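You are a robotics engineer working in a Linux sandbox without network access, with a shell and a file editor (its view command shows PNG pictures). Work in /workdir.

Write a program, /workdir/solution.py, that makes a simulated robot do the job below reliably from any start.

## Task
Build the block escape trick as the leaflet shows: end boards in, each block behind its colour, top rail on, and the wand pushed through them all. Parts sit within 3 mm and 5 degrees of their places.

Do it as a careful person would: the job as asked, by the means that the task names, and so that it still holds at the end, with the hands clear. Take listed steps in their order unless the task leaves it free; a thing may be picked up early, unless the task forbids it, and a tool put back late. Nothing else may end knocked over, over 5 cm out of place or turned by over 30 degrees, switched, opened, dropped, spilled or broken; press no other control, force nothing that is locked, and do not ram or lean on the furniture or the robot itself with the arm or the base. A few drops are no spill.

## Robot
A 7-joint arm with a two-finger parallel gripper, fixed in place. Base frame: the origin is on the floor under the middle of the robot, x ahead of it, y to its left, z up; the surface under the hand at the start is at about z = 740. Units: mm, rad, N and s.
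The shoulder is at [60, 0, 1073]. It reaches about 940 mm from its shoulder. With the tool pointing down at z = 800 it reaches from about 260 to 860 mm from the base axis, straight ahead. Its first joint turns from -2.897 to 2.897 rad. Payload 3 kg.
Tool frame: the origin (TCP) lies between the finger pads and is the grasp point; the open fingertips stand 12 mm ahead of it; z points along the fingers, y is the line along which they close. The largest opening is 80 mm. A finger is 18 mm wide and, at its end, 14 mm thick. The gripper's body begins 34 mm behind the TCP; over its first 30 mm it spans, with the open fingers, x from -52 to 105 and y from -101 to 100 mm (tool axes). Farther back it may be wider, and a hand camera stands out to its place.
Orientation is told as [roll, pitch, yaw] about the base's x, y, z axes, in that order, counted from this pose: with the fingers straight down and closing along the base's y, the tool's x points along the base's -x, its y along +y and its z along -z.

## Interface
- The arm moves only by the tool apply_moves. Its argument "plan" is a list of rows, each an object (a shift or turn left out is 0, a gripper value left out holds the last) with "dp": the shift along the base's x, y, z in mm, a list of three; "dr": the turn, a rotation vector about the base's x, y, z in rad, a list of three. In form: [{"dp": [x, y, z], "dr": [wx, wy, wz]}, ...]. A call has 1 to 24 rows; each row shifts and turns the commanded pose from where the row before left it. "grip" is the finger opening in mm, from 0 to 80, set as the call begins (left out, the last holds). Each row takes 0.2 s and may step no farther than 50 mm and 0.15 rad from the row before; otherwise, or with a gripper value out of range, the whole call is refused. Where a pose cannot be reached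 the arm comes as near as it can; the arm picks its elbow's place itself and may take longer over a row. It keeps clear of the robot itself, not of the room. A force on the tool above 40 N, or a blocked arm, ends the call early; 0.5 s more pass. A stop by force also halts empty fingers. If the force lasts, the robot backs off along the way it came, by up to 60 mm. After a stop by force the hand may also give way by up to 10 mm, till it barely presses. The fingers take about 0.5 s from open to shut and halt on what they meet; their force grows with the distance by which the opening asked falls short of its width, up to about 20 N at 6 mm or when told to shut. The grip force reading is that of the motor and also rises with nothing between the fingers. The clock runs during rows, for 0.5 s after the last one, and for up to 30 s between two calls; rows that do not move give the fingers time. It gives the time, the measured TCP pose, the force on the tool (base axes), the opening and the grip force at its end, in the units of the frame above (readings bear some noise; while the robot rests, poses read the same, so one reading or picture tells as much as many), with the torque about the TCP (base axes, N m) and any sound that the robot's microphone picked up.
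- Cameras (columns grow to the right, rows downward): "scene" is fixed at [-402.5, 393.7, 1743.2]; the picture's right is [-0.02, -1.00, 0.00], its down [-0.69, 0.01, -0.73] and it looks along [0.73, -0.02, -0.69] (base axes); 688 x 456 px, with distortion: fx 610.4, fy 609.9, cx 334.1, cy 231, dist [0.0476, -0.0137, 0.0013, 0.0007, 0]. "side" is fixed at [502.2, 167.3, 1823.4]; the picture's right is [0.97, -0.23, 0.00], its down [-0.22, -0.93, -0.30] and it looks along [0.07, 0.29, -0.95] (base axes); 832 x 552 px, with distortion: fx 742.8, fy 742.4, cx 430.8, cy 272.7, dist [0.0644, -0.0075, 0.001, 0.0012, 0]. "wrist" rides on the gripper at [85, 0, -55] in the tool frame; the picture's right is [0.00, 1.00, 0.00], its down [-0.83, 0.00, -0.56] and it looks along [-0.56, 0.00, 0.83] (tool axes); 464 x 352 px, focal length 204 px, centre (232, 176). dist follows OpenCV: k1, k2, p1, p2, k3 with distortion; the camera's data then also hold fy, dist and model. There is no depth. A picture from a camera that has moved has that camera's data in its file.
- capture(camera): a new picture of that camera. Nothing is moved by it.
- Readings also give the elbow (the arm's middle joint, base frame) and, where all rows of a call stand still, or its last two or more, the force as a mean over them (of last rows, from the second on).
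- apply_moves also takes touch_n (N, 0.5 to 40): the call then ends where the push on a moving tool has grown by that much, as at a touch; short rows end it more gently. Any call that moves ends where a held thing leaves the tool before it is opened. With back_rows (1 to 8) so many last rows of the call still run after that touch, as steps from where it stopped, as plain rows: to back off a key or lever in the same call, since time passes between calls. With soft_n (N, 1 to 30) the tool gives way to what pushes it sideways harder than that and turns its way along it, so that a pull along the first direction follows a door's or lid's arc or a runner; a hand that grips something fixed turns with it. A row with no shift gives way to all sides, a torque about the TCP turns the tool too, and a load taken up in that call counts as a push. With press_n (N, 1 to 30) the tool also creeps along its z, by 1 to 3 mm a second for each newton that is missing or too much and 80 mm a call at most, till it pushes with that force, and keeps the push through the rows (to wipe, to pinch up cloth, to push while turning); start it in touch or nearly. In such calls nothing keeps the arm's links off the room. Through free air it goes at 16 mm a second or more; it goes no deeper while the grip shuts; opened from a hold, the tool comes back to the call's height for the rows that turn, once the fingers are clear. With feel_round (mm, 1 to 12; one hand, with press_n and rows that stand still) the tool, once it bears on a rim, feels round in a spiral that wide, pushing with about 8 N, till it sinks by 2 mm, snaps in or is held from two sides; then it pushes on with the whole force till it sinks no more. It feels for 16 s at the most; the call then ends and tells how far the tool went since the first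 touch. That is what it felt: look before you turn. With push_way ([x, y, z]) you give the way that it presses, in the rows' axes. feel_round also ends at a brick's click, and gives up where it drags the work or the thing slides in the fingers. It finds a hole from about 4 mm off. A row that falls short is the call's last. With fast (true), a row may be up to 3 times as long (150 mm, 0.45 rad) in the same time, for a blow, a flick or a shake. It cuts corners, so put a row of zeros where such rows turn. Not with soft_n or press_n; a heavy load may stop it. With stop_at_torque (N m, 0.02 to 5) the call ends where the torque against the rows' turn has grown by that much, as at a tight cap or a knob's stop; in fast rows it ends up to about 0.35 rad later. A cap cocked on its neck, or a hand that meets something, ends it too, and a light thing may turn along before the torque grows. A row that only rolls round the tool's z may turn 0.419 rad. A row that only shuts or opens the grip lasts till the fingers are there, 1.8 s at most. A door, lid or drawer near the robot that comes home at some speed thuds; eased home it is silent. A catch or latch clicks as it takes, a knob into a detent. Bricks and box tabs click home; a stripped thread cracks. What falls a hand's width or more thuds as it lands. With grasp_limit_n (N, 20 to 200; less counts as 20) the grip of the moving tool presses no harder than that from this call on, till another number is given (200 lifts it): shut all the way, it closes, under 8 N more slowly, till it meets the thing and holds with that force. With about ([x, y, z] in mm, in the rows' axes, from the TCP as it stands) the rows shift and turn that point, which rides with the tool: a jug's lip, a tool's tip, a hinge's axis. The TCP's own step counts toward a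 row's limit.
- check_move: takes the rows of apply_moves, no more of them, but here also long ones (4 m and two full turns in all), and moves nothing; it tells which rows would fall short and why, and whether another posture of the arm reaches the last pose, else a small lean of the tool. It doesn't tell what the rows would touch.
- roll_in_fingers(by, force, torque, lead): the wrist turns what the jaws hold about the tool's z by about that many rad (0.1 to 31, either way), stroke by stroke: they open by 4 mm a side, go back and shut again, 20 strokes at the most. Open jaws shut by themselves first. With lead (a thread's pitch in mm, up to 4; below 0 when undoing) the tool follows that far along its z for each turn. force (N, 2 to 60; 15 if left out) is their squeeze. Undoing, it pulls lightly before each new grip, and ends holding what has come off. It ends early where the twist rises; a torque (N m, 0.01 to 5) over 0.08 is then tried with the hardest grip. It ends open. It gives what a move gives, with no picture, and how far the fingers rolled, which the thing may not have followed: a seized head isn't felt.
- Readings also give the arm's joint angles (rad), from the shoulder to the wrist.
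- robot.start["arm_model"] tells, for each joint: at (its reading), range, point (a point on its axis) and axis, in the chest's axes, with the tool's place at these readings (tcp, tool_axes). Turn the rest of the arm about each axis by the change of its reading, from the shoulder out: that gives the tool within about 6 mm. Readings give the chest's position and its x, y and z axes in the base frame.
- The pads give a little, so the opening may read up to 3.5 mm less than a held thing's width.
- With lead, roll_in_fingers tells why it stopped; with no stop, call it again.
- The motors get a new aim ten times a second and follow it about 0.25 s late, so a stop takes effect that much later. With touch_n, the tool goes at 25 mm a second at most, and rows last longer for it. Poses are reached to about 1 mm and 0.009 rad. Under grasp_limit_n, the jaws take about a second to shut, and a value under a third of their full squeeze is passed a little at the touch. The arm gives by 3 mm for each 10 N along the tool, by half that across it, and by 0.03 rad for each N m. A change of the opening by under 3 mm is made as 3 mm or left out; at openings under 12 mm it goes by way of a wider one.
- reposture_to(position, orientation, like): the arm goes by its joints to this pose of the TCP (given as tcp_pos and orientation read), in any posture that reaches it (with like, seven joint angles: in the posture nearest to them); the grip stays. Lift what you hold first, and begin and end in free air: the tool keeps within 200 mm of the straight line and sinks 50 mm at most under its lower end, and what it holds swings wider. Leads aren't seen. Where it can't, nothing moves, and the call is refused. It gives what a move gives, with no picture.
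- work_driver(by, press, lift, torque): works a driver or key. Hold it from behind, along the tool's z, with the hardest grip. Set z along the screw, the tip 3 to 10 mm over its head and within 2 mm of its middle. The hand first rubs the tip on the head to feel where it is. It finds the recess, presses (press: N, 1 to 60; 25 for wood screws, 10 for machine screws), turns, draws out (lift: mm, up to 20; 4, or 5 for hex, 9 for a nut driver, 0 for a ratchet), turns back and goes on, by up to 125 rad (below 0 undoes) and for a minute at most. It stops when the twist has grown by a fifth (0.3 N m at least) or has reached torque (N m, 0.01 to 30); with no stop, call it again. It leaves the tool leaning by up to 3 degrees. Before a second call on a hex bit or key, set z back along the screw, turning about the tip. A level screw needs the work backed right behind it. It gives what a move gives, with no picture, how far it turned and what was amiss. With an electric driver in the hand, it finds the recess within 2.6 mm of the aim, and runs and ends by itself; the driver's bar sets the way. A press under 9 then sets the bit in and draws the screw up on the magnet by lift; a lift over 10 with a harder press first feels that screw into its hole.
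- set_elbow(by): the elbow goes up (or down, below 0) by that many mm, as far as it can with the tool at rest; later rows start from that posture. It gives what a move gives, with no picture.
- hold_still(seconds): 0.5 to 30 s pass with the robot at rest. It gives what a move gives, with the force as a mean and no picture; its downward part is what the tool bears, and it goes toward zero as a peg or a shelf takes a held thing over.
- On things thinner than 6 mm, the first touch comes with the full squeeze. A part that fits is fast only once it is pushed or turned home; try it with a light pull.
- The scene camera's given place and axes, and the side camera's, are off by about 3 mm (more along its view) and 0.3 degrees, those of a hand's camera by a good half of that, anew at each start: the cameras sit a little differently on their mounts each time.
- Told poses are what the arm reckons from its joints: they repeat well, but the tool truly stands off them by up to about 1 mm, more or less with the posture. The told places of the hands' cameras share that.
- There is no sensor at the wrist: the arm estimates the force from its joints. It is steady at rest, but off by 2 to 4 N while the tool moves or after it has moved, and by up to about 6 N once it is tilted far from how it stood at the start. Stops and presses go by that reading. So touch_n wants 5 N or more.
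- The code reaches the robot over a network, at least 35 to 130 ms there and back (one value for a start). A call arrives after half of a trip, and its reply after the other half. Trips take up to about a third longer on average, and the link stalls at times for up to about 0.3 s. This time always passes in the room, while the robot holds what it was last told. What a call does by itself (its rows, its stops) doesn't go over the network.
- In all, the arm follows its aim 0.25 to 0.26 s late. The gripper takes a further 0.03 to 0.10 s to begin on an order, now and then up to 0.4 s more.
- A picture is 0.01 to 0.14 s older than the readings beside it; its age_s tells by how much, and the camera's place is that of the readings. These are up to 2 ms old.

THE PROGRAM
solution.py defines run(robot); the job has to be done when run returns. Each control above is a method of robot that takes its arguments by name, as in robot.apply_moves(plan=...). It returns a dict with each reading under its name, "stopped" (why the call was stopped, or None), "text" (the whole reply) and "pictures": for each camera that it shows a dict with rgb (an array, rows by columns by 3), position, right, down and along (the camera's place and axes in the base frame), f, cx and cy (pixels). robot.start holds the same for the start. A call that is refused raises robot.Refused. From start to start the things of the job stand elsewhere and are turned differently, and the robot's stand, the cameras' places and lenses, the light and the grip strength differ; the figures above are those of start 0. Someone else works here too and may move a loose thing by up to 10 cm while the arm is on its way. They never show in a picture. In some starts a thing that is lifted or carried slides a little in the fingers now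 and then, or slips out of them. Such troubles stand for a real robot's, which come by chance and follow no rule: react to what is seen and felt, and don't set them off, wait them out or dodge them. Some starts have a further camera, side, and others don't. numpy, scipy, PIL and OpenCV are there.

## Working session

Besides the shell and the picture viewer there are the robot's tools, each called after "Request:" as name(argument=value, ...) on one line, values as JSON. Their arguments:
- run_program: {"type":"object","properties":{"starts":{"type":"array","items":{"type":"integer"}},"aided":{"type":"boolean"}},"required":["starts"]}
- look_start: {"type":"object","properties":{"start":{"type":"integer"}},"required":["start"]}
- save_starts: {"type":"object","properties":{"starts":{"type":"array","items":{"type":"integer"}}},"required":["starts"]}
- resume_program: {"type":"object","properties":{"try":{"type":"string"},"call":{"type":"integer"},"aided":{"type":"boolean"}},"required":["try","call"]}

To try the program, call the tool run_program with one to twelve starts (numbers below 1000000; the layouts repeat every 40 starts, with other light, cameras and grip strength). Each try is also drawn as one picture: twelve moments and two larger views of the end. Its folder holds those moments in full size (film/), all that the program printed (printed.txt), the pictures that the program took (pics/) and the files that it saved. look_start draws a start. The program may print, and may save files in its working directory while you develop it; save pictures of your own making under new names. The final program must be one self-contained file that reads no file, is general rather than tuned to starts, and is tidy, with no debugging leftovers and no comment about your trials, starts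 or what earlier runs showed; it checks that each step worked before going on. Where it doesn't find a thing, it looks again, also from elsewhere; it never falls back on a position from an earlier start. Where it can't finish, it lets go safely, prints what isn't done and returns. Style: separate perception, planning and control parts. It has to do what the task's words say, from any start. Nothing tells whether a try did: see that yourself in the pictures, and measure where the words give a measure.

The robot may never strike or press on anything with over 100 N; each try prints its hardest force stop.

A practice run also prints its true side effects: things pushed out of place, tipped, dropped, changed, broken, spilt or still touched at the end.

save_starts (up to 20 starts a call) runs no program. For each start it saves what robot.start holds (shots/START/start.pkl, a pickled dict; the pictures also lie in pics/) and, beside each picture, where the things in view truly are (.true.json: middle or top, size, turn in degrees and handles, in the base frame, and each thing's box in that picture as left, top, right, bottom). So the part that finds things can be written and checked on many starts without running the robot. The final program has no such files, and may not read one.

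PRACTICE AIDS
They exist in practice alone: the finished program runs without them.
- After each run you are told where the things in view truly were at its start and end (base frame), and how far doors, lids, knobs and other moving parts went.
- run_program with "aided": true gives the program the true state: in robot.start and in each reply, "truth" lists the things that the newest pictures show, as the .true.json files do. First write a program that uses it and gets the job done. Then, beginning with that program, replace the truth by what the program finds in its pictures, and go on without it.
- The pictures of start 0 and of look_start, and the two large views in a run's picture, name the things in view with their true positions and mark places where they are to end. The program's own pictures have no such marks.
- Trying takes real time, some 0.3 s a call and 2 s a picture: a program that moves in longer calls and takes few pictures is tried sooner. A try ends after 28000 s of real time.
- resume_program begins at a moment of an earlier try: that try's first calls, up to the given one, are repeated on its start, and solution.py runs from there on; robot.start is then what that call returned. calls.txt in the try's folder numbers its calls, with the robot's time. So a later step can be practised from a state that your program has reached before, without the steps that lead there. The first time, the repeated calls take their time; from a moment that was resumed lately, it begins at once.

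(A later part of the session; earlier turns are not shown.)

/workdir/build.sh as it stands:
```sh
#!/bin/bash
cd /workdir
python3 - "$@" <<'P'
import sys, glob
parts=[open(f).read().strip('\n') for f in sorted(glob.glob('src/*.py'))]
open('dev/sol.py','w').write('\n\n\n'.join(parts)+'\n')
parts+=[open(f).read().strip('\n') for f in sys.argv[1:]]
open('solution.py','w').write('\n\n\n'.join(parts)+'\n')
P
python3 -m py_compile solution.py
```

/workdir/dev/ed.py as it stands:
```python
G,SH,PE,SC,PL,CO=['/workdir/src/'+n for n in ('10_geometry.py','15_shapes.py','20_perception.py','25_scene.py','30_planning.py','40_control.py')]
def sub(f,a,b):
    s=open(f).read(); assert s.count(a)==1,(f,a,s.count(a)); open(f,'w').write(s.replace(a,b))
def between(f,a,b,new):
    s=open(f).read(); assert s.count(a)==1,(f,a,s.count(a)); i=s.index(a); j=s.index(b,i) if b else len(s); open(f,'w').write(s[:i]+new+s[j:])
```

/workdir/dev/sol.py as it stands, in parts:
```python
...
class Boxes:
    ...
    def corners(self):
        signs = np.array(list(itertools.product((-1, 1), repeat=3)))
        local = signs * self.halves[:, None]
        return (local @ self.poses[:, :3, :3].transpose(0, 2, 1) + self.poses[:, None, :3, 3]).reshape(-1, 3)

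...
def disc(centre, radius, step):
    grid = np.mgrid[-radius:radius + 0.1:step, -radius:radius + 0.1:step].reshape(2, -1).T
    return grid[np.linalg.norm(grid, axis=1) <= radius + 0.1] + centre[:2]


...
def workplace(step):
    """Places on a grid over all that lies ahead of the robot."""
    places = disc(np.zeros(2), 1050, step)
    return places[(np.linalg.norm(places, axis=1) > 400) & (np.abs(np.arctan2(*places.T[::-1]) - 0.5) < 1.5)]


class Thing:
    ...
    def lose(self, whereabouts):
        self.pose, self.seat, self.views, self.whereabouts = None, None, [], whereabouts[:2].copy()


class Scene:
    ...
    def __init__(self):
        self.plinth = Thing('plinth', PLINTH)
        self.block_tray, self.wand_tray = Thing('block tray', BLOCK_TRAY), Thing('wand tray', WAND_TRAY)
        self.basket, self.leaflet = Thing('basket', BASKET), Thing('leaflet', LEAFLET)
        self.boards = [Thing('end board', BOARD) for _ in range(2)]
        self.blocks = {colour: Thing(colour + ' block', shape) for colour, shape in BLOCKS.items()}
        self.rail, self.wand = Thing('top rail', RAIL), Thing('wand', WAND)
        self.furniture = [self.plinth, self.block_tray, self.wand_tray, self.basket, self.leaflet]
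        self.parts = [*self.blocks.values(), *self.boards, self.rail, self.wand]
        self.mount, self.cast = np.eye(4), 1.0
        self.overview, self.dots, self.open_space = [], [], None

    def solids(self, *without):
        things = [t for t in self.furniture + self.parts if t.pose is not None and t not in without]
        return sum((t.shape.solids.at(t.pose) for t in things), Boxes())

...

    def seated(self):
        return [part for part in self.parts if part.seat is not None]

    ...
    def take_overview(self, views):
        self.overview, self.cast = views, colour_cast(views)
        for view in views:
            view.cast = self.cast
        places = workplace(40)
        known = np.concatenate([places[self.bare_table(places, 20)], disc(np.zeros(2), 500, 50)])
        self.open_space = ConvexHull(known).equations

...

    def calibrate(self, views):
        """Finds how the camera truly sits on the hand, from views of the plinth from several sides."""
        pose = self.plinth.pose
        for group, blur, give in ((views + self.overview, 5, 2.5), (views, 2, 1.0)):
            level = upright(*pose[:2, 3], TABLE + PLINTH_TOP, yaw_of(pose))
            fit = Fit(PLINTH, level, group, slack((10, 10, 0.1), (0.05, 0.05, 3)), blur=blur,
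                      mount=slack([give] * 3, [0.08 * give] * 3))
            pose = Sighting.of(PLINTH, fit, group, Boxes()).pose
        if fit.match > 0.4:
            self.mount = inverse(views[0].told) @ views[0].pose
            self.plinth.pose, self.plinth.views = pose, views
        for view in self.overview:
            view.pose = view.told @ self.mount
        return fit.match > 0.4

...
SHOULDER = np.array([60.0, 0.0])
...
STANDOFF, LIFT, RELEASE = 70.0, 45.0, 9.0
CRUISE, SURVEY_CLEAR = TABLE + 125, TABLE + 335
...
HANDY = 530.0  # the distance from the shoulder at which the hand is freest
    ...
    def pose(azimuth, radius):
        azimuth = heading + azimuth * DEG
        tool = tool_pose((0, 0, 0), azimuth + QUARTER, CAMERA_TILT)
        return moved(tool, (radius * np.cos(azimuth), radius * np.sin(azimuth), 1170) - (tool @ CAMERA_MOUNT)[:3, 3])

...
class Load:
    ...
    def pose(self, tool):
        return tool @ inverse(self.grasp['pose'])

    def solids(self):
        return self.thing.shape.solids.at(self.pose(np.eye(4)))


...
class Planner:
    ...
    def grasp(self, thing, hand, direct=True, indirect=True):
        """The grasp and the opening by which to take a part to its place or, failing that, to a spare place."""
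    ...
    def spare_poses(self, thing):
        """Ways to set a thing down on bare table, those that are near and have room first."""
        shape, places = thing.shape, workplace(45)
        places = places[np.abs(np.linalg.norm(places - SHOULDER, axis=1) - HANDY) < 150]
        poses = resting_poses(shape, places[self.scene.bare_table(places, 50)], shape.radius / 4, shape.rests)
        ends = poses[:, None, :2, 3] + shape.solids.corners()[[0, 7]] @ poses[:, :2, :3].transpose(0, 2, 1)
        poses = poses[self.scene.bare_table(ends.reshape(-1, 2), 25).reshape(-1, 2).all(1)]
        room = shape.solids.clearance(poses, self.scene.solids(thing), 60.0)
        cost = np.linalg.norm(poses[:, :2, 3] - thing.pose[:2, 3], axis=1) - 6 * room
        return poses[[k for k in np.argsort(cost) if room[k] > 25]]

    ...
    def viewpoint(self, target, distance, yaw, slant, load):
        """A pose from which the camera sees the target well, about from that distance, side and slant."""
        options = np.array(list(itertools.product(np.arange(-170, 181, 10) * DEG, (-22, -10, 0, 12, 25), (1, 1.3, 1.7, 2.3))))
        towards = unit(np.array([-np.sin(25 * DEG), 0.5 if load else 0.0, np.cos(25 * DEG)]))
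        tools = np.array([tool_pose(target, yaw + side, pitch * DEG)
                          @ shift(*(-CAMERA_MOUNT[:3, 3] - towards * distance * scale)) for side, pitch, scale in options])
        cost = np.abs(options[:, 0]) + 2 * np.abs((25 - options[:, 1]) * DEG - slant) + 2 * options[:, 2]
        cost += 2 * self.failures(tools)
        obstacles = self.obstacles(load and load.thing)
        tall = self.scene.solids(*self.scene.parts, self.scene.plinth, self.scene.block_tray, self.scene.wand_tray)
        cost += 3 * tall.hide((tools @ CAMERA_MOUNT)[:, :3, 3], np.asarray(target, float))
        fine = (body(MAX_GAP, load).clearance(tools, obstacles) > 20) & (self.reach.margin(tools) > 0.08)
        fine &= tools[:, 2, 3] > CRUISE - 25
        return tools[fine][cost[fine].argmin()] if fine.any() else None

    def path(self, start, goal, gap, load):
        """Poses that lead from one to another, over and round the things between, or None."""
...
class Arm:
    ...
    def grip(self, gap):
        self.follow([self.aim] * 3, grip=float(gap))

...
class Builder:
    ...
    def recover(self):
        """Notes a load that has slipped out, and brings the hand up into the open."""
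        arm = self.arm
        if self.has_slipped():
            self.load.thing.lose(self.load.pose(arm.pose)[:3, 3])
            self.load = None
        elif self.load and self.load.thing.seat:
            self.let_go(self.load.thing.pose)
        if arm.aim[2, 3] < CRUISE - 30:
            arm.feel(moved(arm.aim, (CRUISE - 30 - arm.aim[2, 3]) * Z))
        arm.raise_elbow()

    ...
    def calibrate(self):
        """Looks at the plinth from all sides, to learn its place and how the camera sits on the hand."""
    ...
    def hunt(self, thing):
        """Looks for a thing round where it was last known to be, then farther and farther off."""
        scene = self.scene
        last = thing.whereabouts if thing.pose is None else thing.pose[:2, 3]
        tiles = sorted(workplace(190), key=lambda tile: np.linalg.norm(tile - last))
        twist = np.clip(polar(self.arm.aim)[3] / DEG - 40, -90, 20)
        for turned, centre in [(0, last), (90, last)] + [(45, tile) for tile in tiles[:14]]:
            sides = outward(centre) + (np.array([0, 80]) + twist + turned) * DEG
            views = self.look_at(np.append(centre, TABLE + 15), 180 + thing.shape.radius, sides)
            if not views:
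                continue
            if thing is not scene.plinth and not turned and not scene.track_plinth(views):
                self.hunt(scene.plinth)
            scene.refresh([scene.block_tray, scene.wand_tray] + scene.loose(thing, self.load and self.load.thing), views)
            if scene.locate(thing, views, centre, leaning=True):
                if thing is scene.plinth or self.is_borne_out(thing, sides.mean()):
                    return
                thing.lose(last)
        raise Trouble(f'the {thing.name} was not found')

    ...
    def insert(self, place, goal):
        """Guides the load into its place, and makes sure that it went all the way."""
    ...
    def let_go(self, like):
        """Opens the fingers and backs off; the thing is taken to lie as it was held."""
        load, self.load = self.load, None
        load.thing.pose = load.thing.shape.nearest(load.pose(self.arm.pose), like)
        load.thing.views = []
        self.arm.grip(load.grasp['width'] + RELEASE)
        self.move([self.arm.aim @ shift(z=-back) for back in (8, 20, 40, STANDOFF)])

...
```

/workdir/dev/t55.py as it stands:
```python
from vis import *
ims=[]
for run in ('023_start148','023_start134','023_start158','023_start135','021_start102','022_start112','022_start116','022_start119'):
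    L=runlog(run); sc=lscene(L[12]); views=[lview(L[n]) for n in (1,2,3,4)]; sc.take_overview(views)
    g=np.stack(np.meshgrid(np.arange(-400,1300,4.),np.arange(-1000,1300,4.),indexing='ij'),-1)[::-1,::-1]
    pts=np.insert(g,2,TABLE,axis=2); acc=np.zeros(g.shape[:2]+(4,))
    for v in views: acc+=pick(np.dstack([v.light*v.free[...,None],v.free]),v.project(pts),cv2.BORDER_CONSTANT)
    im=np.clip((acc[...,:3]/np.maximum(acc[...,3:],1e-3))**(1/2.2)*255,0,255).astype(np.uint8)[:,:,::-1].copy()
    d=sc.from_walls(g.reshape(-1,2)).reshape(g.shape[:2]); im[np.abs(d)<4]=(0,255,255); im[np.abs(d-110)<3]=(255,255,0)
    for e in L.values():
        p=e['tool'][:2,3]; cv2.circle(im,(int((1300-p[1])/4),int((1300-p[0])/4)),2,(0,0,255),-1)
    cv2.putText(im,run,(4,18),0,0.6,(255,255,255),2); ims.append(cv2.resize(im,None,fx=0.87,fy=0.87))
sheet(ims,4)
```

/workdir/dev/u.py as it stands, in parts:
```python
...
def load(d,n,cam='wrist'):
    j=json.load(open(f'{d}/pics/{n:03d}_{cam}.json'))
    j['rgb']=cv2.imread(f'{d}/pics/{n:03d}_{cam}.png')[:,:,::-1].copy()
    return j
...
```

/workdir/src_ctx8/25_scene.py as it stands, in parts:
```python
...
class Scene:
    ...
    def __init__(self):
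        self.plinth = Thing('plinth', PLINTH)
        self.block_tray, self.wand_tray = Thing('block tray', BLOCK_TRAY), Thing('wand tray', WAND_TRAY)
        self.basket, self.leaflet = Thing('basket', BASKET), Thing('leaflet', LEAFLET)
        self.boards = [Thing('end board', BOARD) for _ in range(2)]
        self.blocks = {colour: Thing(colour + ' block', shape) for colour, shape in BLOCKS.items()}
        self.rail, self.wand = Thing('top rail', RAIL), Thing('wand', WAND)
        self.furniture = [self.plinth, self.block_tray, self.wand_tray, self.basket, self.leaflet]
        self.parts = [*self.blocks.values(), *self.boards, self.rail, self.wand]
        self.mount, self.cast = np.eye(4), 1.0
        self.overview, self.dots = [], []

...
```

View /workdir/v/m.png

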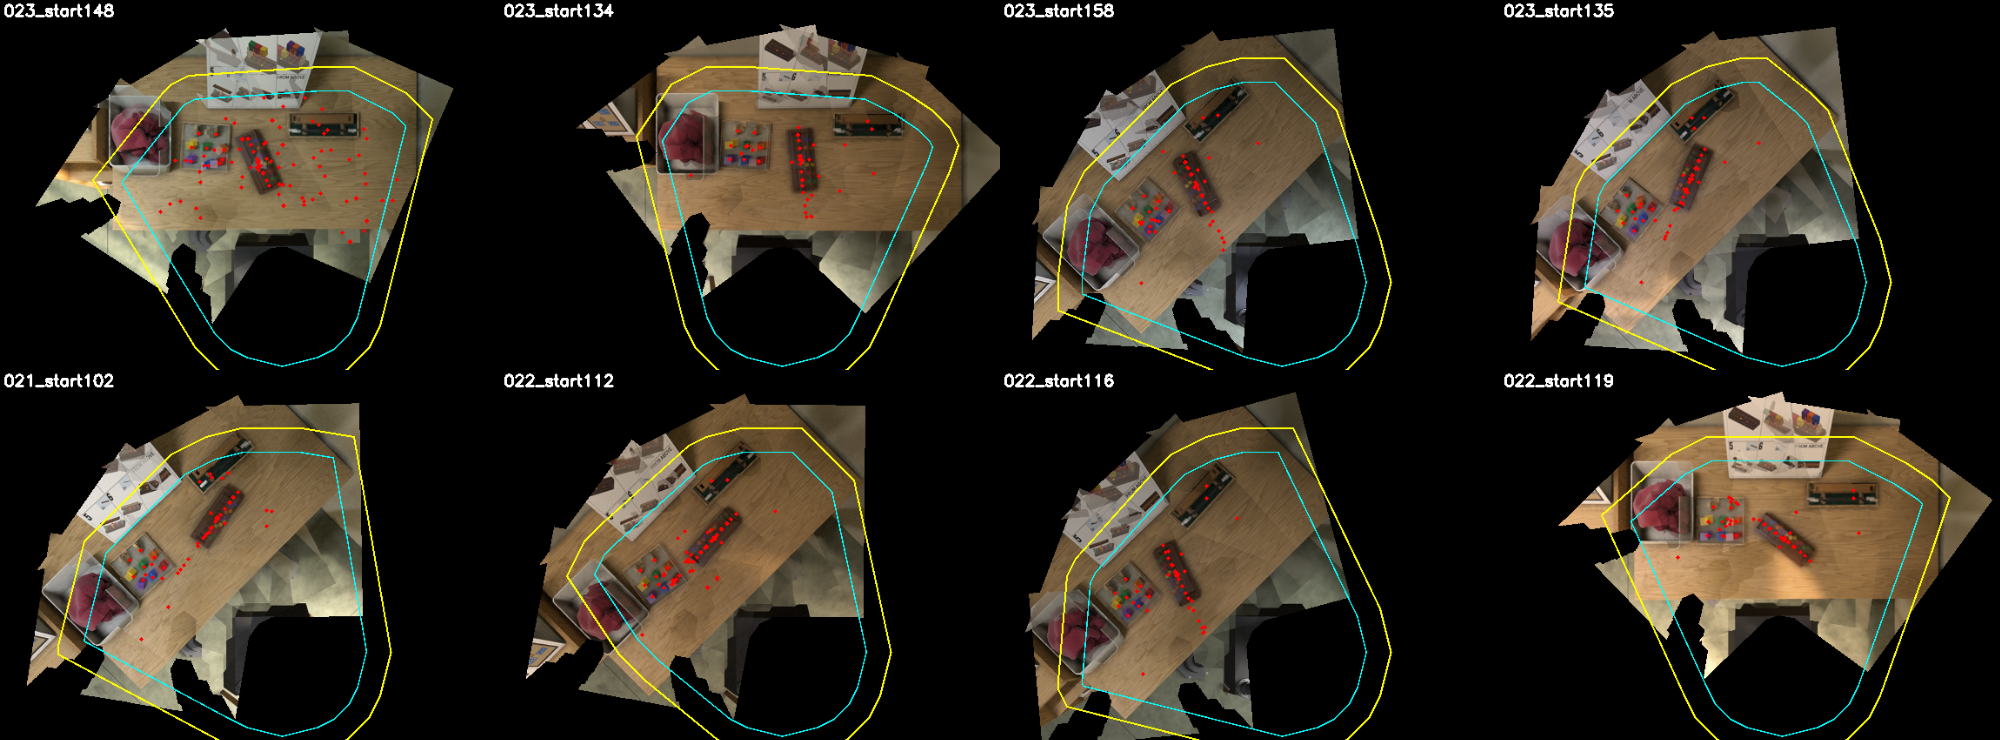

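```bash
cd /workdir && python3 - <<'P'
import sys; sys.path.insert(0,'dev')
from ed import *
between(SC,"        places = workplace(40)\n","    def calibrate(self, views):","\n")
sub(SC,"self.overview, self.dots, self.open_space = [], [], None","self.overview, self.dots = [], []")
sub(SC,'''    def seated(self):''','''    def outside(self, places):
        """How far places lie outside the space between the robot and the large things, where there may be walls."""
        known = np.concatenate([self.solids(*self.parts).corners()[:, :2], disc(np.zeros(2), 450, 50)])
        borders = ConvexHull(known).equations
        return (places @ borders[:, :2].T + borders[:, 2]).max(1)

    def seated(self):''')
sub(PL,"places = places[np.abs(np.linalg.norm(places - SHOULDER, axis=1) - HANDY) < 150]",
 "places = places[(np.abs(np.linalg.norm(places - SHOULDER, axis=1) - HANDY) < 150) & (self.scene.outside(places) < 0)]")
sub(PL,"fine &= tools[:, 2, 3] > CRUISE - 25","fine &= (tools[:, 2, 3] > CRUISE - 25) & (self.scene.outside(tools[:, :2, 3]) < 50)")
sub(CO,"tiles = sorted(workplace(190), key=lambda tile: np.linalg.norm(tile - last))",
 "tiles = workplace(190)\n        tiles = sorted(tiles[scene.outside(tiles) < 150], key=lambda tile: np.linalg.norm(tile - last))")
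sub(CO,'''            self.load.thing.lose(self.load.pose(arm.pose)[:3, 3])
            self.load = None
''','''            load, self.load = self.load, None
            load.thing.lose(load.pose(arm.pose)[:3, 3])
            arm.grip(load.grasp['width'] + RELEASE)
''')
sub(CO,'"""Notes a load that has slipped out, and brings the hand up into the open."""','"""Notes a load that has slipped, lest it stay caught behind the pads opens the fingers, and lifts the hand."""')
P
./build.sh dev/hook.py; sed -i 's/d=sc.from_walls(g.reshape(-1,2))/d=-sc.outside(g.reshape(-1,2))/; s/np.abs(d-110)<3/np.abs(d+50)<3/' dev/t55.py; cd dev; python3 t55.py; grep -n "def take_overview" -A8 sol.py
```

```text
879:    def take_overview(self, views):
880-        self.overview, self.cast = views, colour_cast(views)
881-        for view in views:
882-            view.cast = self.cast
883-
884-    def calibrate(self, views):
885-        """Finds how the camera truly sits on the hand, from views of the plinth from several sides."""
886-        pose = self.plinth.pose
887-        for group, blur, give in ((views + self.overview, 5, 2.5), (views, 2, 1.0)):
```

View /workdir/v/m.png

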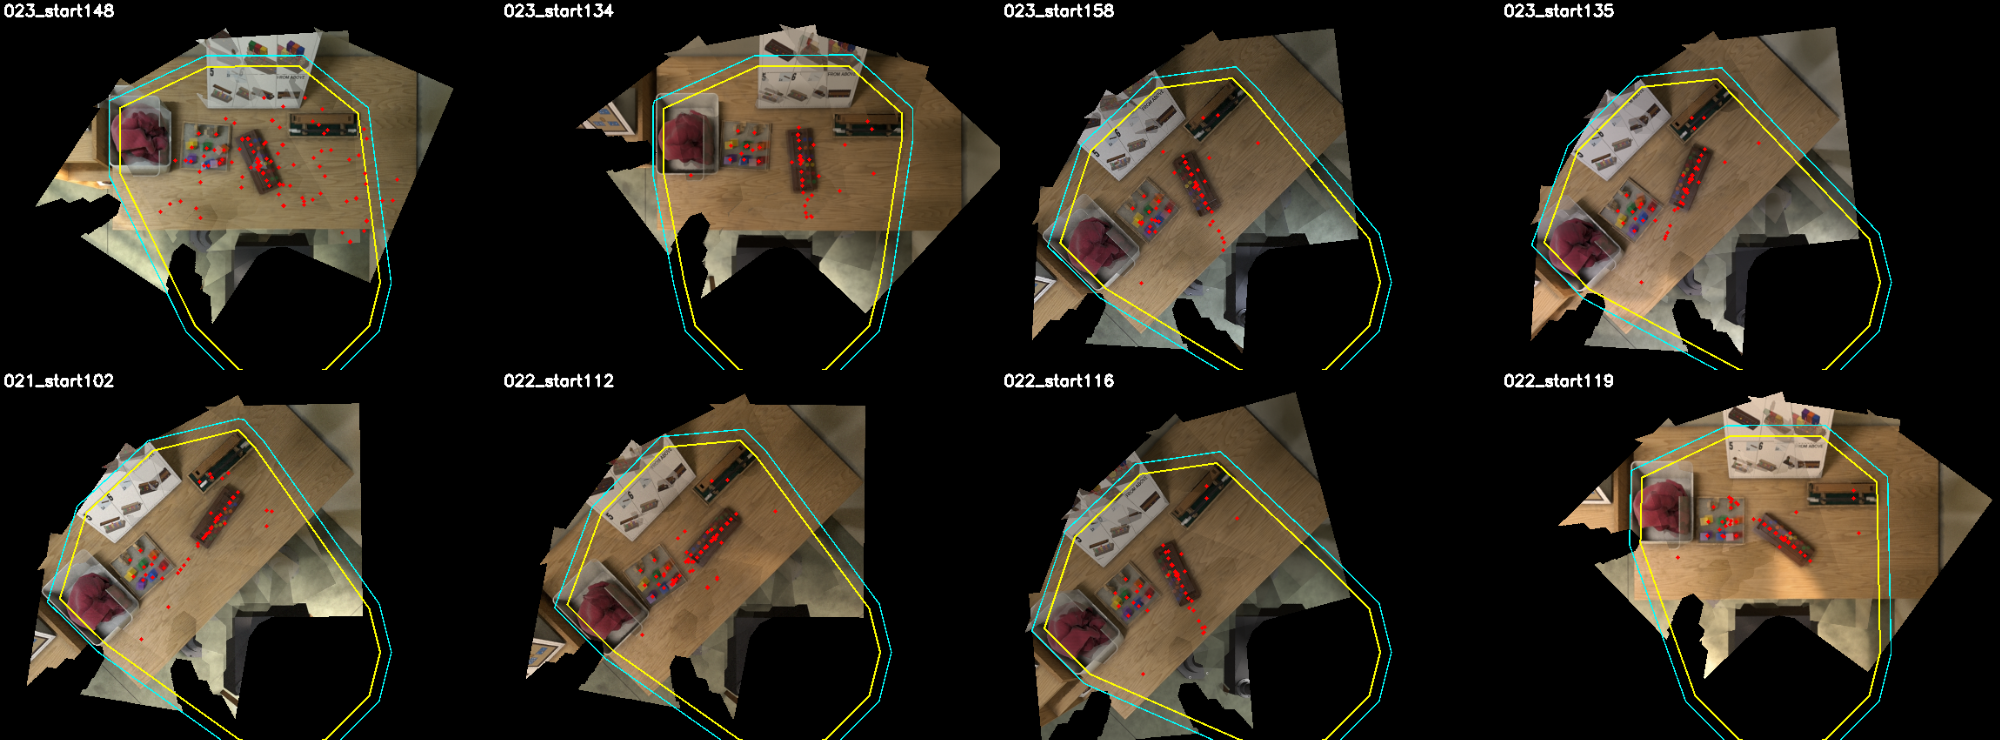

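```bash
cd /workdir && wc -l src/*.py && cat build.sh && cat dev/moved.py && cat dev/hook.py | head -120
```

```text
   186 src/10_geometry.py
   250 src/15_shapes.py
   360 src/20_perception.py
   303 src/25_scene.py
   483 src/30_planning.py
   536 src/40_control.py
  2118 total
#!/bin/bash
cd /workdir
python3 - "$@" <<'P'
import sys, glob
parts=[open(f).read().strip('\n') for f in sorted(glob.glob('src/*.py'))]
open('dev/sol.py','w').write('\n\n\n'.join(parts)+'\n')
parts+=[open(f).read().strip('\n') for f in sys.argv[1:]]
open('solution.py','w').write('\n\n\n'.join(parts)+'\n')
P
python3 -m py_compile solution.py
_fetch = Builder.fetch


def fetch(self, thing, direct):
    STATE['fetches'] = STATE.get('fetches', 0) + 1
    k = STATE.setdefault('mode', int(round(self.arm.robot.start['tcp_pos'][1] * 10)) % 5)
    if STATE['fetches'] == 1:
        say('MODE', k)
    due = [STATE['fetches'] == 1, STATE['fetches'] == 4, thing.name == 'top rail', thing.name == 'wand', False][k]
    r = _fetch(self, thing, direct)
    if due and not STATE.get('moved'):
        STATE['moved'] = True
        a = self.scene.plinth.pose[0, 3]
        say('FORCED MOVE', thing.name)
        self.scene.move_plinth(moved(self.scene.plinth.pose @ turn(Z * 12 * DEG), 70 * np.array([np.cos(a), np.sin(a), 0])))
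    if k == 4 and STATE['fetches'] == 3:
        say('FORCED TROUBLE')
        self.travel(moved(self.arm.aim, [-50, -50, 60]))
        raise Trouble('a test')
    return r


Builder.fetch = fetch
# ---- development hook: logs calls, views and estimates against the truth
import pickle, time, traceback, json
np.set_printoptions(precision=1, suppress=True, linewidth=200)
LOG = dict(views=[], events=[], calls=[])
STATE = dict(truth={}, clock=0.0, n=0, pic=0)
NAMES = {'plinth': 'weighted plinth', 'wand': 'black wand', 'basket': 'washing basket', 'leaflet': 'block escape leaflet'}
LINES = []


def say(*a):
    LINES.append(' '.join(map(str, (f"[{STATE['clock']:.0f}s c{STATE['n']} p{STATE['pic']}]", *a))))


class Proxy:
    def __init__(self, robot):
        self.robot = robot

    def __getattr__(self, name):
        target = getattr(self.robot, name)
        if name in ('start', 'Refused'):
            return target

        def call(**k):
            r = target(**k)
            STATE['n'] += 1
            STATE['clock'] = r.get('clock', STATE['clock'])
            if name == 'capture':
                STATE['pic'] += 1
                STATE['raw'] = r['pictures']['wrist']
                STATE['truth'] = r.get('truth') or []
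            else:
                STATE['reply'] = r
                LOG['calls'].append((STATE['n'], name, k, {q: v for q, v in r.items() if q not in ('pictures', 'truth')}))
                if (r['stopped'] and 'as was asked' not in str(r['stopped']) and 'it sank' not in str(r['stopped'])) or 'out of reach' in r['text']:
                    say('   STOP', r['stopped'], [l[:160] for l in r['text'].split('\n') if 'reach' in l], r['tcp_pos'], r['force'], r['finger_gap'], r['joint angles'])
                heard = [l for l in r['text'].split('\n') if 'sound' in l or 'thud' in l]
                if heard:
                    say('   SOUND', heard)
            return r
        return call


def off_truth(thing):
    ts = [t for t in STATE['truth'] or [] if t['name'] == NAMES.get(thing.name, thing.name)]
    if not ts or thing.pose is None:
        return ''
    t = min(ts, key=lambda t: np.linalg.norm(np.array(t['centre']) - thing.pose[:3, 3]))
    return f"err {thing.pose[:3, 3] - t['centre']} {wrap(yaw_of(thing.pose) - t.get('yaw', 0) * DEG, np.pi) / DEG:.1f}" + (f" tilt{t['tilt']}" if t.get('tilt', 0) > 2 else '')


def rel(a, b):
    m, s = difference(np.eye(4), inverse(a) @ b)
    return f'{m} {s / DEG}'


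def wrap_method(cls, name, after=None, before=None):
    inner = getattr(cls, name)

    def outer(self, *a, **k):
        ctx = before(self, *a, **k) if before else None
        try:
            r = inner(self, *a, **k)
        except Setback as e:
            if not getattr(e, 'told', False):
                say('SETBACK in', name, ':', e, STATE.get('feel') if name in ('insert', 'seize') else ''); e.told = True
            if name == 'insert':
                event('miss', self.load and self.load.thing, place=a[0].pose, goal=a[1], misses=a[0].misses - 1, at=STATE['felt'])
            raise
        if after:
            after(self, r, ctx, *a, **k)
        return r
    setattr(cls, name, outer)


def event(kind, thing, **k):
    LOG['events'].append(dict(kind=kind, pic=STATE['pic'], call=STATE['n'], name=thing and thing.name, pose=thing and thing.pose is not None and thing.pose.copy(), **k))


def qual(sc, t, views):
    if t.pose is None:
        return ''
    s = Sighting(t.shape, t.pose, views, sc.blockers(t))
    return 'q%.0f/%.2f' % (s.gain, s.quality)


def after_look(b, v, ctx, *a):
    v.n = STATE['pic']
    LOG['views'].append(dict(n=v.n, call=STATE['n'], pic=STATE['raw'], tool=v.tool, gap=b.arm.gap, mount=b.scene.mount, cast=b.scene.cast, truth=STATE['truth'],
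                             poses=[(t.name, None if t.pose is None else t.pose.copy(), t.seat is not None) for t in b.scene.furniture + b.scene.parts],
                             load=b.load and (b.load.thing.name, b.load.grasp['pose'].copy())))


def desc(T):
    p = polar(T); return 'r%.0f tw%.0f p%.0f ro%.0f' % (p[0], p[3] / DEG, p[4] / DEG, p[5] / DEG)


def after_feel(a, r, c, pose, step=5):
    if step<5 and not r: say('     touch', rel(pose, a.pose), STATE['reply']['force'])
    STATE['feel'] = f"felt {rel(pose, a.pose)} {STATE['reply']['force']} gap {a.gap}"; STATE['felt'] = a.pose


wrap_method(Builder, 'look', after_look)
wrap_method(Arm, 'feel', after_feel)
wrap_method(Scene, 'locate', lambda sc, r, c, t, views, *a, **k: say('locate', t.name, r, t.pose[:3, 3] if r else '', qual(sc, t, views) if r else '', off_truth(t) if r else ''))
wrap_method(Scene, 'calibrate', lambda sc, r, c, views: say('calibrate', r, rel(np.eye(4), sc.mount), off_truth(sc.plinth)))
wrap_method(Scene, 'track', lambda sc, r, c, t, v: (event('track', t), say('  track', t.name, r, rel(c, t.pose), qual(sc, t, v), off_truth(t), ('SEAT ' + rel(t.seat.pose, t.shape.nearest(t.pose, t.seat.pose))) if t.seat and t.shape is not WAND else 'OFFSET %.1f' % sc.wand_offset() if t.seat else '')), lambda sc, t, v: t.pose)
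wrap_method(Scene, 'track_held', lambda sc, r, c, t, v: (event('held', t), say('  held', t.name, r, rel(c, t.pose), qual(sc, t, [v]), off_truth(t))), lambda sc, t, v: t.pose)
wrap_method(Scene, 'track_plinth', lambda sc, r, c, v: (event('plinth', sc.plinth), say('  plinth', r, rel(c, sc.plinth.pose), 'q%.2f' % sc.sight_assembly(sc.assembly(), sc.plinth.pose, v).quality, off_truth(sc.plinth))), lambda sc, v: sc.plinth.pose)
wrap_method(Builder, 'seize', lambda b, r, c, t, g, gap: say('SEIZE', t.name, f"w{g['width']:.0f} gap{gap:.0f} at", g['pose'][:3, 3], desc(b.arm.pose), 'read', b.arm.gap, 'off', rel(g['pose'], b.load.grasp['pose'])))
wrap_method(Builder, 'insert', lambda b, r, c, place, goal: (event('in', b.load.thing, place=place.pose, goal=goal, misses=place.misses, at=b.arm.pose, spare=not place.anchor), say('INSERT', desc(goal), 'spare' if not place.anchor else 'mouth ' + STATE.get('mouth', ''), 'end', rel(place.pose, b.load.thing.shape.nearest(b.load.pose(b.arm.pose), place.pose)), STATE['reply']['stopped'] and 'touch', STATE['reply']['force'])))
wrap_method(Arm, 'settle', lambda a, r, c, goal, back, lever: STATE.update(mouth=f"{c[0]} -> {rel(goal, a.pose)} n{STATE['n'] - c[1]}"), lambda a, goal, back, lever: (rel(goal, a.pose), STATE['n']))
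wrap_method(Builder, 'hunt', None, lambda b, t: say('HUNT', t.name))
wrap_method(Builder, 'inspect', None, lambda b, t: say('INSPECT'))
wrap_method(Builder, 'push_wand', lambda b, r, c: say('PUSHED to %.1f' % b.scene.wand_offset(), STATE['feel']))
for _n in ('travel', 'move', 'approach', 'present', 'check', 'deliver', 'carry_on', 'calibrate'):
    wrap_method(Builder, _n)
_run = run


def run(robot):
```

```bash
cd /workdir && cat src/40_control.py | head -420
```

```text
# ======================================================================================
# Control
# ======================================================================================

TOUCH, GENTLY = 7.0, 2.5
WAND_SLACK = 1.4
NUDGES = 1.5 * np.array([(0, 0), (0, 0), (1, 0), (-1, 0), (0, 1), (0, -1), (1, 1), (-1, -1), (1, -1), (-1, 1)])


class Setback(Exception):
    """A step went wrong in a way that a new look and a new try may mend."""


class Trouble(Exception):
    """The job cannot be finished."""


class Arm:
    """The robot's controls, in terms of poses."""

    def __init__(self, robot):
        self.robot = robot
        self.read(robot.start)
        self.aim = self.pose

    def read(self, reply):
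        self.pose = tool_pose(reply['tcp_pos'], *reply['orientation'][::-1])
        self.gap, self.joints = reply['finger_gap'], reply['joint angles']

    def call(self, control, **arguments):
        """Runs a control that moves, and tells whether it ran to its end."""
        try:
            reply = control(**arguments)
        except self.robot.Refused as refusal:
            raise Setback(f'a move was refused ({refusal})') from refusal
        self.read(reply)
        done = not reply['stopped'] and 'out of reach' not in reply['text']
        if not done:
            self.aim = self.pose
        return done

    def follow(self, poses, step=48.0, **options):
        """Goes through the poses in straight lines, in the robot's whole tenths of a mm; tells whether it got there."""
        rows = []
        for pose in poses:
            move, spin = difference(self.aim, pose)
            count = int(max(np.linalg.norm(move) / step, np.linalg.norm(spin) / 0.145)) + 1
            marks = np.linspace(self.aim[:3, 3], pose[:3, 3], count + 1).round(1)
            rows += [{'dp': dp.tolist(), 'dr': (spin / count).tolist()} for dp in np.diff(marks, axis=0).round(1)]
            self.aim = pose
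        return all(self.call(self.robot.apply_moves, plan=rows[k:k + 24], **options) for k in range(0, len(rows), 24))

    def feel(self, pose, step=5.0):
        """Goes slowly towards a pose, and stops at a touch."""
        return self.follow([pose], step=step, touch_n=TOUCH)

    def press(self, poses, **options):
        """Goes through the poses while it presses lightly downward."""
        self.follow(poses, step=4.0, press_n=5, push_way=[0, 0, -1], **options)
        self.aim = self.pose

    def rebase(self):
        """In free air the tool stands at its aim; if not, a press has shifted the aim that the robot keeps."""
        distance, angle = apart(self.aim, self.pose)
        if distance > 1.8 or angle > 1.2 * DEG:
            self.aim = self.pose

    def settle(self, goal, back, lever):
        """Takes out the error across the way back, also that of a point as far from the tool as the lever."""
        for _ in range(3):
            move, spin = difference(self.pose, goal)
            move -= back * (move @ back)
            if np.linalg.norm(move) + lever * np.linalg.norm(spin) < 0.8:
                break
            aim = displaced(self.aim, 0.6 * move, 0.6 * spin)
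            self.follow([moved(aim, 4 * back), aim])

    def grip(self, gap):
        self.follow([self.aim] * 3, grip=float(gap))

    def holds(self, width):
        return -5.0 < self.gap - width < 3.0

    def raise_elbow(self):
        if abs(self.joints[2]) > 0.6:
            self.call(self.robot.set_elbow, by=400)

    def picture(self):
        return self.robot.capture(camera='wrist')['pictures']['wrist']


class Builder:
    """Does the job, step by step, and checks each step."""

    def __init__(self, robot):
        start = robot.start
        self.arm, self.scene, self.load = Arm(robot), Scene(), None
        chest = frame(*start['chest axes'], start['chest position'])
        self.planner = Planner(self.scene, Reach(start['arm_model'], chest, self.arm.pose))
        self.heading = heading_of(start['pictures']['scene'])

    # ---------------------------------------------------------------- moving and looking

    def move(self, poses, **options):
        if not self.arm.follow(poses, **options):
            if not self.has_slipped():
                self.planner.failed.append(poses[-1])
            raise Setback('the arm was stopped on its way')
        self.arm.rebase()

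    def travel(self, goal, gap=None):
        path = self.planner.path(self.arm.aim, goal, max(gap or 0, self.arm.gap), self.load)
        if path is None:
            self.planner.failed.append(goal)
            raise Setback('there is no clear way')
        self.move([*path, goal], **({'grip': float(gap)} if gap else {}))

    def look(self, held=Boxes()):
        if self.load:
            self.load.thing.pose = self.load.pose(self.arm.pose)
        return View(self.arm.picture(), self.arm.pose, self.arm.gap, self.scene.mount, self.scene.cast, held)

    def look_at(self, target, distance, yaws, slant=32 * DEG):
        """Views of a target, with the camera facing about these ways."""
        views = []
        for yaw in yaws:
            pose = self.planner.viewpoint(target, distance, yaw, slant, self.load)
            if pose is not None:
                self.travel(pose)
                views.append(self.look(self.load.solids() if self.load else Boxes()))
        return views

    def has_slipped(self):
        """Whether the load is gone; one that the fingers have caught again at another width is taken to have sunk."""
        arm, load = self.arm, self.load
        if load is None or arm.holds(load.grasp['width']):
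            return False
        arm.grip(0)
        if arm.gap < 6:
            return True
        load.catch(arm.pose, arm.gap)
        return False

    def persist(self, action, *arguments, tries=4):
        """Runs an action till it goes through without a setback."""
        for _ in range(tries):
            try:
                return action(*arguments)
            except Setback as setback:
                reason = setback
                with contextlib.suppress(Setback):
                    self.recover()
        raise Trouble(reason)

    def recover(self):
        """Notes a load that has slipped, lest it stay caught behind the pads opens the fingers, and lifts the hand."""
        arm = self.arm
        if self.has_slipped():
            load, self.load = self.load, None
            load.thing.lose(load.pose(arm.pose)[:3, 3])
            arm.grip(load.grasp['width'] + RELEASE)
        elif self.load and self.load.thing.seat:
            self.let_go(self.load.thing.pose)
        if arm.aim[2, 3] < CRUISE - 30:
            arm.feel(moved(arm.aim, (CRUISE - 30 - arm.aim[2, 3]) * Z))
        arm.raise_elbow()

    # ---------------------------------------------------------------- finding the things

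    def survey(self):
        """Looks over the table from above, and finds the large things."""
        scene = self.scene
        self.move([moved(self.arm.aim, max(SURVEY_CLEAR - self.arm.aim[2, 3], 0) * Z)])
        views = []
        for sweep in survey_sweeps(self.heading):
            for pose in sweep:
                self.travel(pose)
                views.append(self.look())
            scene.take_overview(views)
            if all([thing.pose is not None or scene.locate(thing, views) for thing in scene.furniture]):
                break
        if scene.plinth.pose is None:
            raise Trouble('the plinth was not found')

    def calibrate(self):
        """Looks at the plinth from all sides, to learn its place and how the camera sits on the hand."""
        scene = self.scene
        centre = scene.plinth.pose[:3, 3]
        views = self.look_at(centre, 170, outward(centre) + np.array([2, 1, 0, -1]) * QUARTER)
        if not (views and scene.calibrate(views) and scene.read_dots(views)):
            self.hunt(scene.plinth)
            raise Setback('the plinth is not where it was seen')
        for thing in scene.furniture[1:]:
            if thing.pose is not None:
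                scene.adopt(thing, [thing.pose], scene.overview + views)

    def find_parts(self):
        scene = self.scene
        for tray, parts in ((scene.wand_tray, scene.parts[-2:]), (scene.block_tray, scene.parts[:-2])):
            centre = (scene.plinth if tray.pose is None else tray).pose[:3, 3]
            sides = outward(centre) + np.array([-45, 45]) * DEG
            views = scene.overview if tray is scene.wand_tray else self.look_at(centre, 230, sides)
            for part in parts:
                part.lose(centre)
                scene.locate(part, views, centre, 60 if tray is scene.wand_tray else 140)
        self.find_lost_parts()

    def find_lost_parts(self):
        for part in self.scene.parts:
            if part.pose is None:
                self.hunt(part)

    def hunt(self, thing):
        """Looks for a thing round where it was last known to be, then farther and farther off."""
        scene = self.scene
        last = thing.whereabouts if thing.pose is None else thing.pose[:2, 3]
        tiles = workplace(190)
        tiles = sorted(tiles[scene.outside(tiles) < 150], key=lambda tile: np.linalg.norm(tile - last))
        twist = np.clip(polar(self.arm.aim)[3] / DEG - 40, -90, 20)
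        for turned, centre in [(0, last), (90, last)] + [(45, tile) for tile in tiles[:14]]:
            sides = outward(centre) + (np.array([0, 80]) + twist + turned) * DEG
            views = self.look_at(np.append(centre, TABLE + 15), 180 + thing.shape.radius, sides)
            if not views:
                continue
            if thing is not scene.plinth and not turned and not scene.track_plinth(views):
                self.hunt(scene.plinth)
            scene.refresh([scene.block_tray, scene.wand_tray] + scene.loose(thing, self.load and self.load.thing), views)
            if scene.locate(thing, views, centre, leaning=True):
                if thing is scene.plinth or self.is_borne_out(thing, sides.mean()):
                    return
                thing.lose(last)
        raise Trouble(f'the {thing.name} was not found')

    def is_borne_out(self, part, yaw):
        """Whether a part that was found is in its place, or else also shows there in a closer look from that side."""
        part.seat = self.scene.seat_of(part, part.pose)
        views = [] if part.seat else self.look_at(part.pose[:3, 3], 110 + part.shape.radius, [yaw])
        return not views or self.scene.track(part, views)

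    def sight_load(self, view):
        if self.has_slipped():
            raise Setback(f'the {self.load.thing.name} slipped out')
        if self.scene.track_held(self.load.thing, view):
            self.load.grasp['pose'] = inverse(self.load.thing.pose) @ view.tool

    def check(self, parts, views):
        """Notes which of the parts the views show in their places."""
        scene = self.scene
        for part in parts:
            if scene.track(part, views):
                part.seat = scene.seat_of(part, part.pose)
            else:
                part.lose(part.pose[:3, 3])

    def inspect(self, parts):
        """Checks the parts from both sides of the plinth; with the wand in, from beyond its ends."""
        plinth, views = self.scene.plinth, []
        out, skew = (WAND_END, 35 * DEG) if self.scene.wand.seat else (0, 0)
        sides = [(way, yaw_of(plinth.pose) + way * QUARTER + skew) for way in (-1, 1)]
        for way, yaw in sorted(sides, key=lambda side: abs(wrap(side[1] - yaw_of(self.arm.aim @ TOOL_DOWN)))):
            views += self.look_at(carry(plinth.pose, (way * out, 0, BLOCK_Z)), 190 - out / 3, [yaw], slant=45 * DEG)
        if not self.scene.track_plinth(views):
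            self.hunt(plinth)
        self.check(parts, views)

    # ---------------------------------------------------------------- taking hold

    def approach(self, thing, plan):
        """Brings the open hand in front of a grasp that was planned on a look from there; returns that plan."""
        scene = self.scene
        for looks in range(5):
            chosen = plan(thing, self.arm.aim)
            if chosen is None:
                return None
            standoff = thing.pose @ chosen[0]['pose'] @ shift(z=-STANDOFF)
            distance, angle = apart(standoff, self.arm.aim)
            if looks and distance < 20 and angle < 12 * DEG:
                return chosen
            self.travel(standoff, chosen[1])
            view = self.look()
            if thing.seat:
                scene.track_plinth([view])
            if not scene.track(thing, [view]):
                thing.lose(thing.pose[:3, 3])
                raise Setback(f'the {thing.name} is not where it was')
            scene.refresh(scene.loose(thing), [view])
        raise Setback(f'the {thing.name} could not be made out well')

    def seize(self, thing, grasp, gap):
        tool = thing.pose @ grasp['pose']
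        standoff = tool @ shift(z=-STANDOFF)
        self.move([standoff, tool @ shift(z=-30)], step=25.0, grip=float(gap))
        self.arm.feel(tool)
        if apart(self.arm.pose, tool)[0] < 3.0:
            self.arm.grip(0)
            if self.arm.holds(grasp['width']):
                self.load = Load(thing, grasp)
                self.load.allow_for(inverse(tool) @ self.arm.pose)
                return
            self.arm.grip(gap)
        self.planner.failed.append(tool)
        self.arm.follow([standoff], step=15.0)
        raise Setback(f'the {thing.name} could not be gripped')

    def fetch(self, thing, direct):
        """Takes up a part; tells whether there was a grasp for it."""
        chosen = self.approach(thing, lambda part, hand: self.planner.grasp(part, hand, direct))
        if chosen:
            self.seize(thing, *chosen)
            thing.views = []
            raised = moved(self.arm.aim, LIFT * Z)
            self.move([moved(self.arm.aim, 15 * Z)], step=8.0)
            self.move([raised], step=15.0)
        return bool(chosen)

    # ---------------------------------------------------------------- setting down

    def present(self, places):
        """Brings the load in front of one of the places; returns it, and the tool's pose for letting go there."""
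        thing, plinth_sought = self.load.thing, False
        for looks in range(6):
            thing.pose = self.load.pose(self.arm.pose)
            chosen = self.planner.place(self.load, places)
            if chosen is None:
                return None
            place, goal = chosen
            hover = moved(goal, place.back * place.hover)
            distance, angle = apart(hover, self.arm.aim)
            if looks and distance < 15 and angle < 10 * DEG:
                return chosen
            self.travel(hover)
            view = self.look()
            self.sight_load(view)
            if place.anchor and (not self.scene.track_plinth([view]) or place.misses == 3) and not plinth_sought:
                self.hunt(self.scene.plinth)
                plinth_sought = True
        raise Setback(f'the {thing.name} does not keep still in the fingers')

    def lower(self, place, short):
        """Lowers the load till it rests; where it bears on a rim, presses it home or feels round for the opening."""
        arm = self.arm

        def push():
            arm.feel(moved(arm.aim, -place.back * (short() + 2.5)), step=GENTLY)

        push()
        for remedy in (push, lambda: arm.press([arm.aim] * 6), lambda: arm.press([arm.aim] * 2, feel_round=2)):
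            if place.anchor and place.leeway * 0.7 < short() < place.entry + 4 and not self.has_slipped():
                remedy()

    def thread(self, way):
        """Slides the wand in, and tells whether the plinth stayed; it gives way too lightly to be felt, so that is watched."""
        arm, before, end = self.arm, self.look(self.load.solids()), moved(self.arm.aim, way)
        if arm.feel(moved(arm.aim, 35 * unit(way)), step=GENTLY):
            if self.load.misses < 3 and self.scene.is_shoved(before, self.look(self.load.solids())):
                return False
            arm.feel(end, step=GENTLY)
        return True

    def insert(self, place, goal):
        """Guides the load into its place, and makes sure that it went all the way."""
        arm, back, thing, stayed = self.arm, place.back, self.load.thing, True
        across = np.cross(back, place.pose[:3, 1]), place.pose[:3, 1]
        goal = moved(goal, np.dot(NUDGES[place.misses % len(NUDGES)], across))
        hover, mouth = moved(goal, back * place.hover), moved(goal, back * (place.entry + 3))

        def short():
            return (arm.pose - goal)[:3, 3] @ back

        self.move([hover])
        if arm.feel(mouth):
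            if place.anchor:
                arm.settle(mouth, back, thing.shape.radius * 0.7)
            if place in self.scene.wand.places:
                stayed = self.thread(-back * short())
            else:
                self.lower(place, short)
        if self.has_slipped():
            raise Setback(f'the {thing.name} slipped out')
        if short() > place.leeway or not stayed:
            place.misses += 1
            self.load.misses += 1
            arm.follow([hover], step=12.0)
            if not stayed:
                self.hunt(self.scene.plinth)
            raise Setback(f'the {thing.name} did not go in')

    def let_go(self, like):
        """Opens the fingers and backs off; the thing is taken to lie as it was held."""
        load, self.load = self.load, None
        load.thing.pose = load.thing.shape.nearest(load.pose(self.arm.pose), like)
        load.thing.views = []
        self.arm.grip(load.grasp['width'] + RELEASE)
        self.move([self.arm.aim @ shift(z=-back) for back in (8, 20, 40, STANDOFF)])

    def put_back(self):
        """Takes the load back to where it came from, lowers it till it touches, and lets go."""
        thing, origin = self.load.thing, self.load.origin
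        self.travel(moved(origin, LIFT * Z))
        self.arm.feel(origin)
        self.let_go(thing.pose)
        thing.lose(thing.pose[:3, 3])

    def confirm(self, part, place):
        """Looks whether a part that was felt to go in is in its place: from where the hand is, then from the sides."""
        scene, views = self.scene, [self.look()]
        offset = scene.wand_offset() if part is scene.wand else 0

        def presume():
            part.seat, part.pose, part.views = place, scene.in_holes(offset) if part is scene.wand else place.pose, []

        presume()
        scene.track_plinth(views)
        self.check([part], views)
        if part.seat is None:
            presume()
            self.inspect([part])

    def deliver(self, direct):
        """Sets the load in its place or, where that cannot be done with this grasp, on a spare place."""
```

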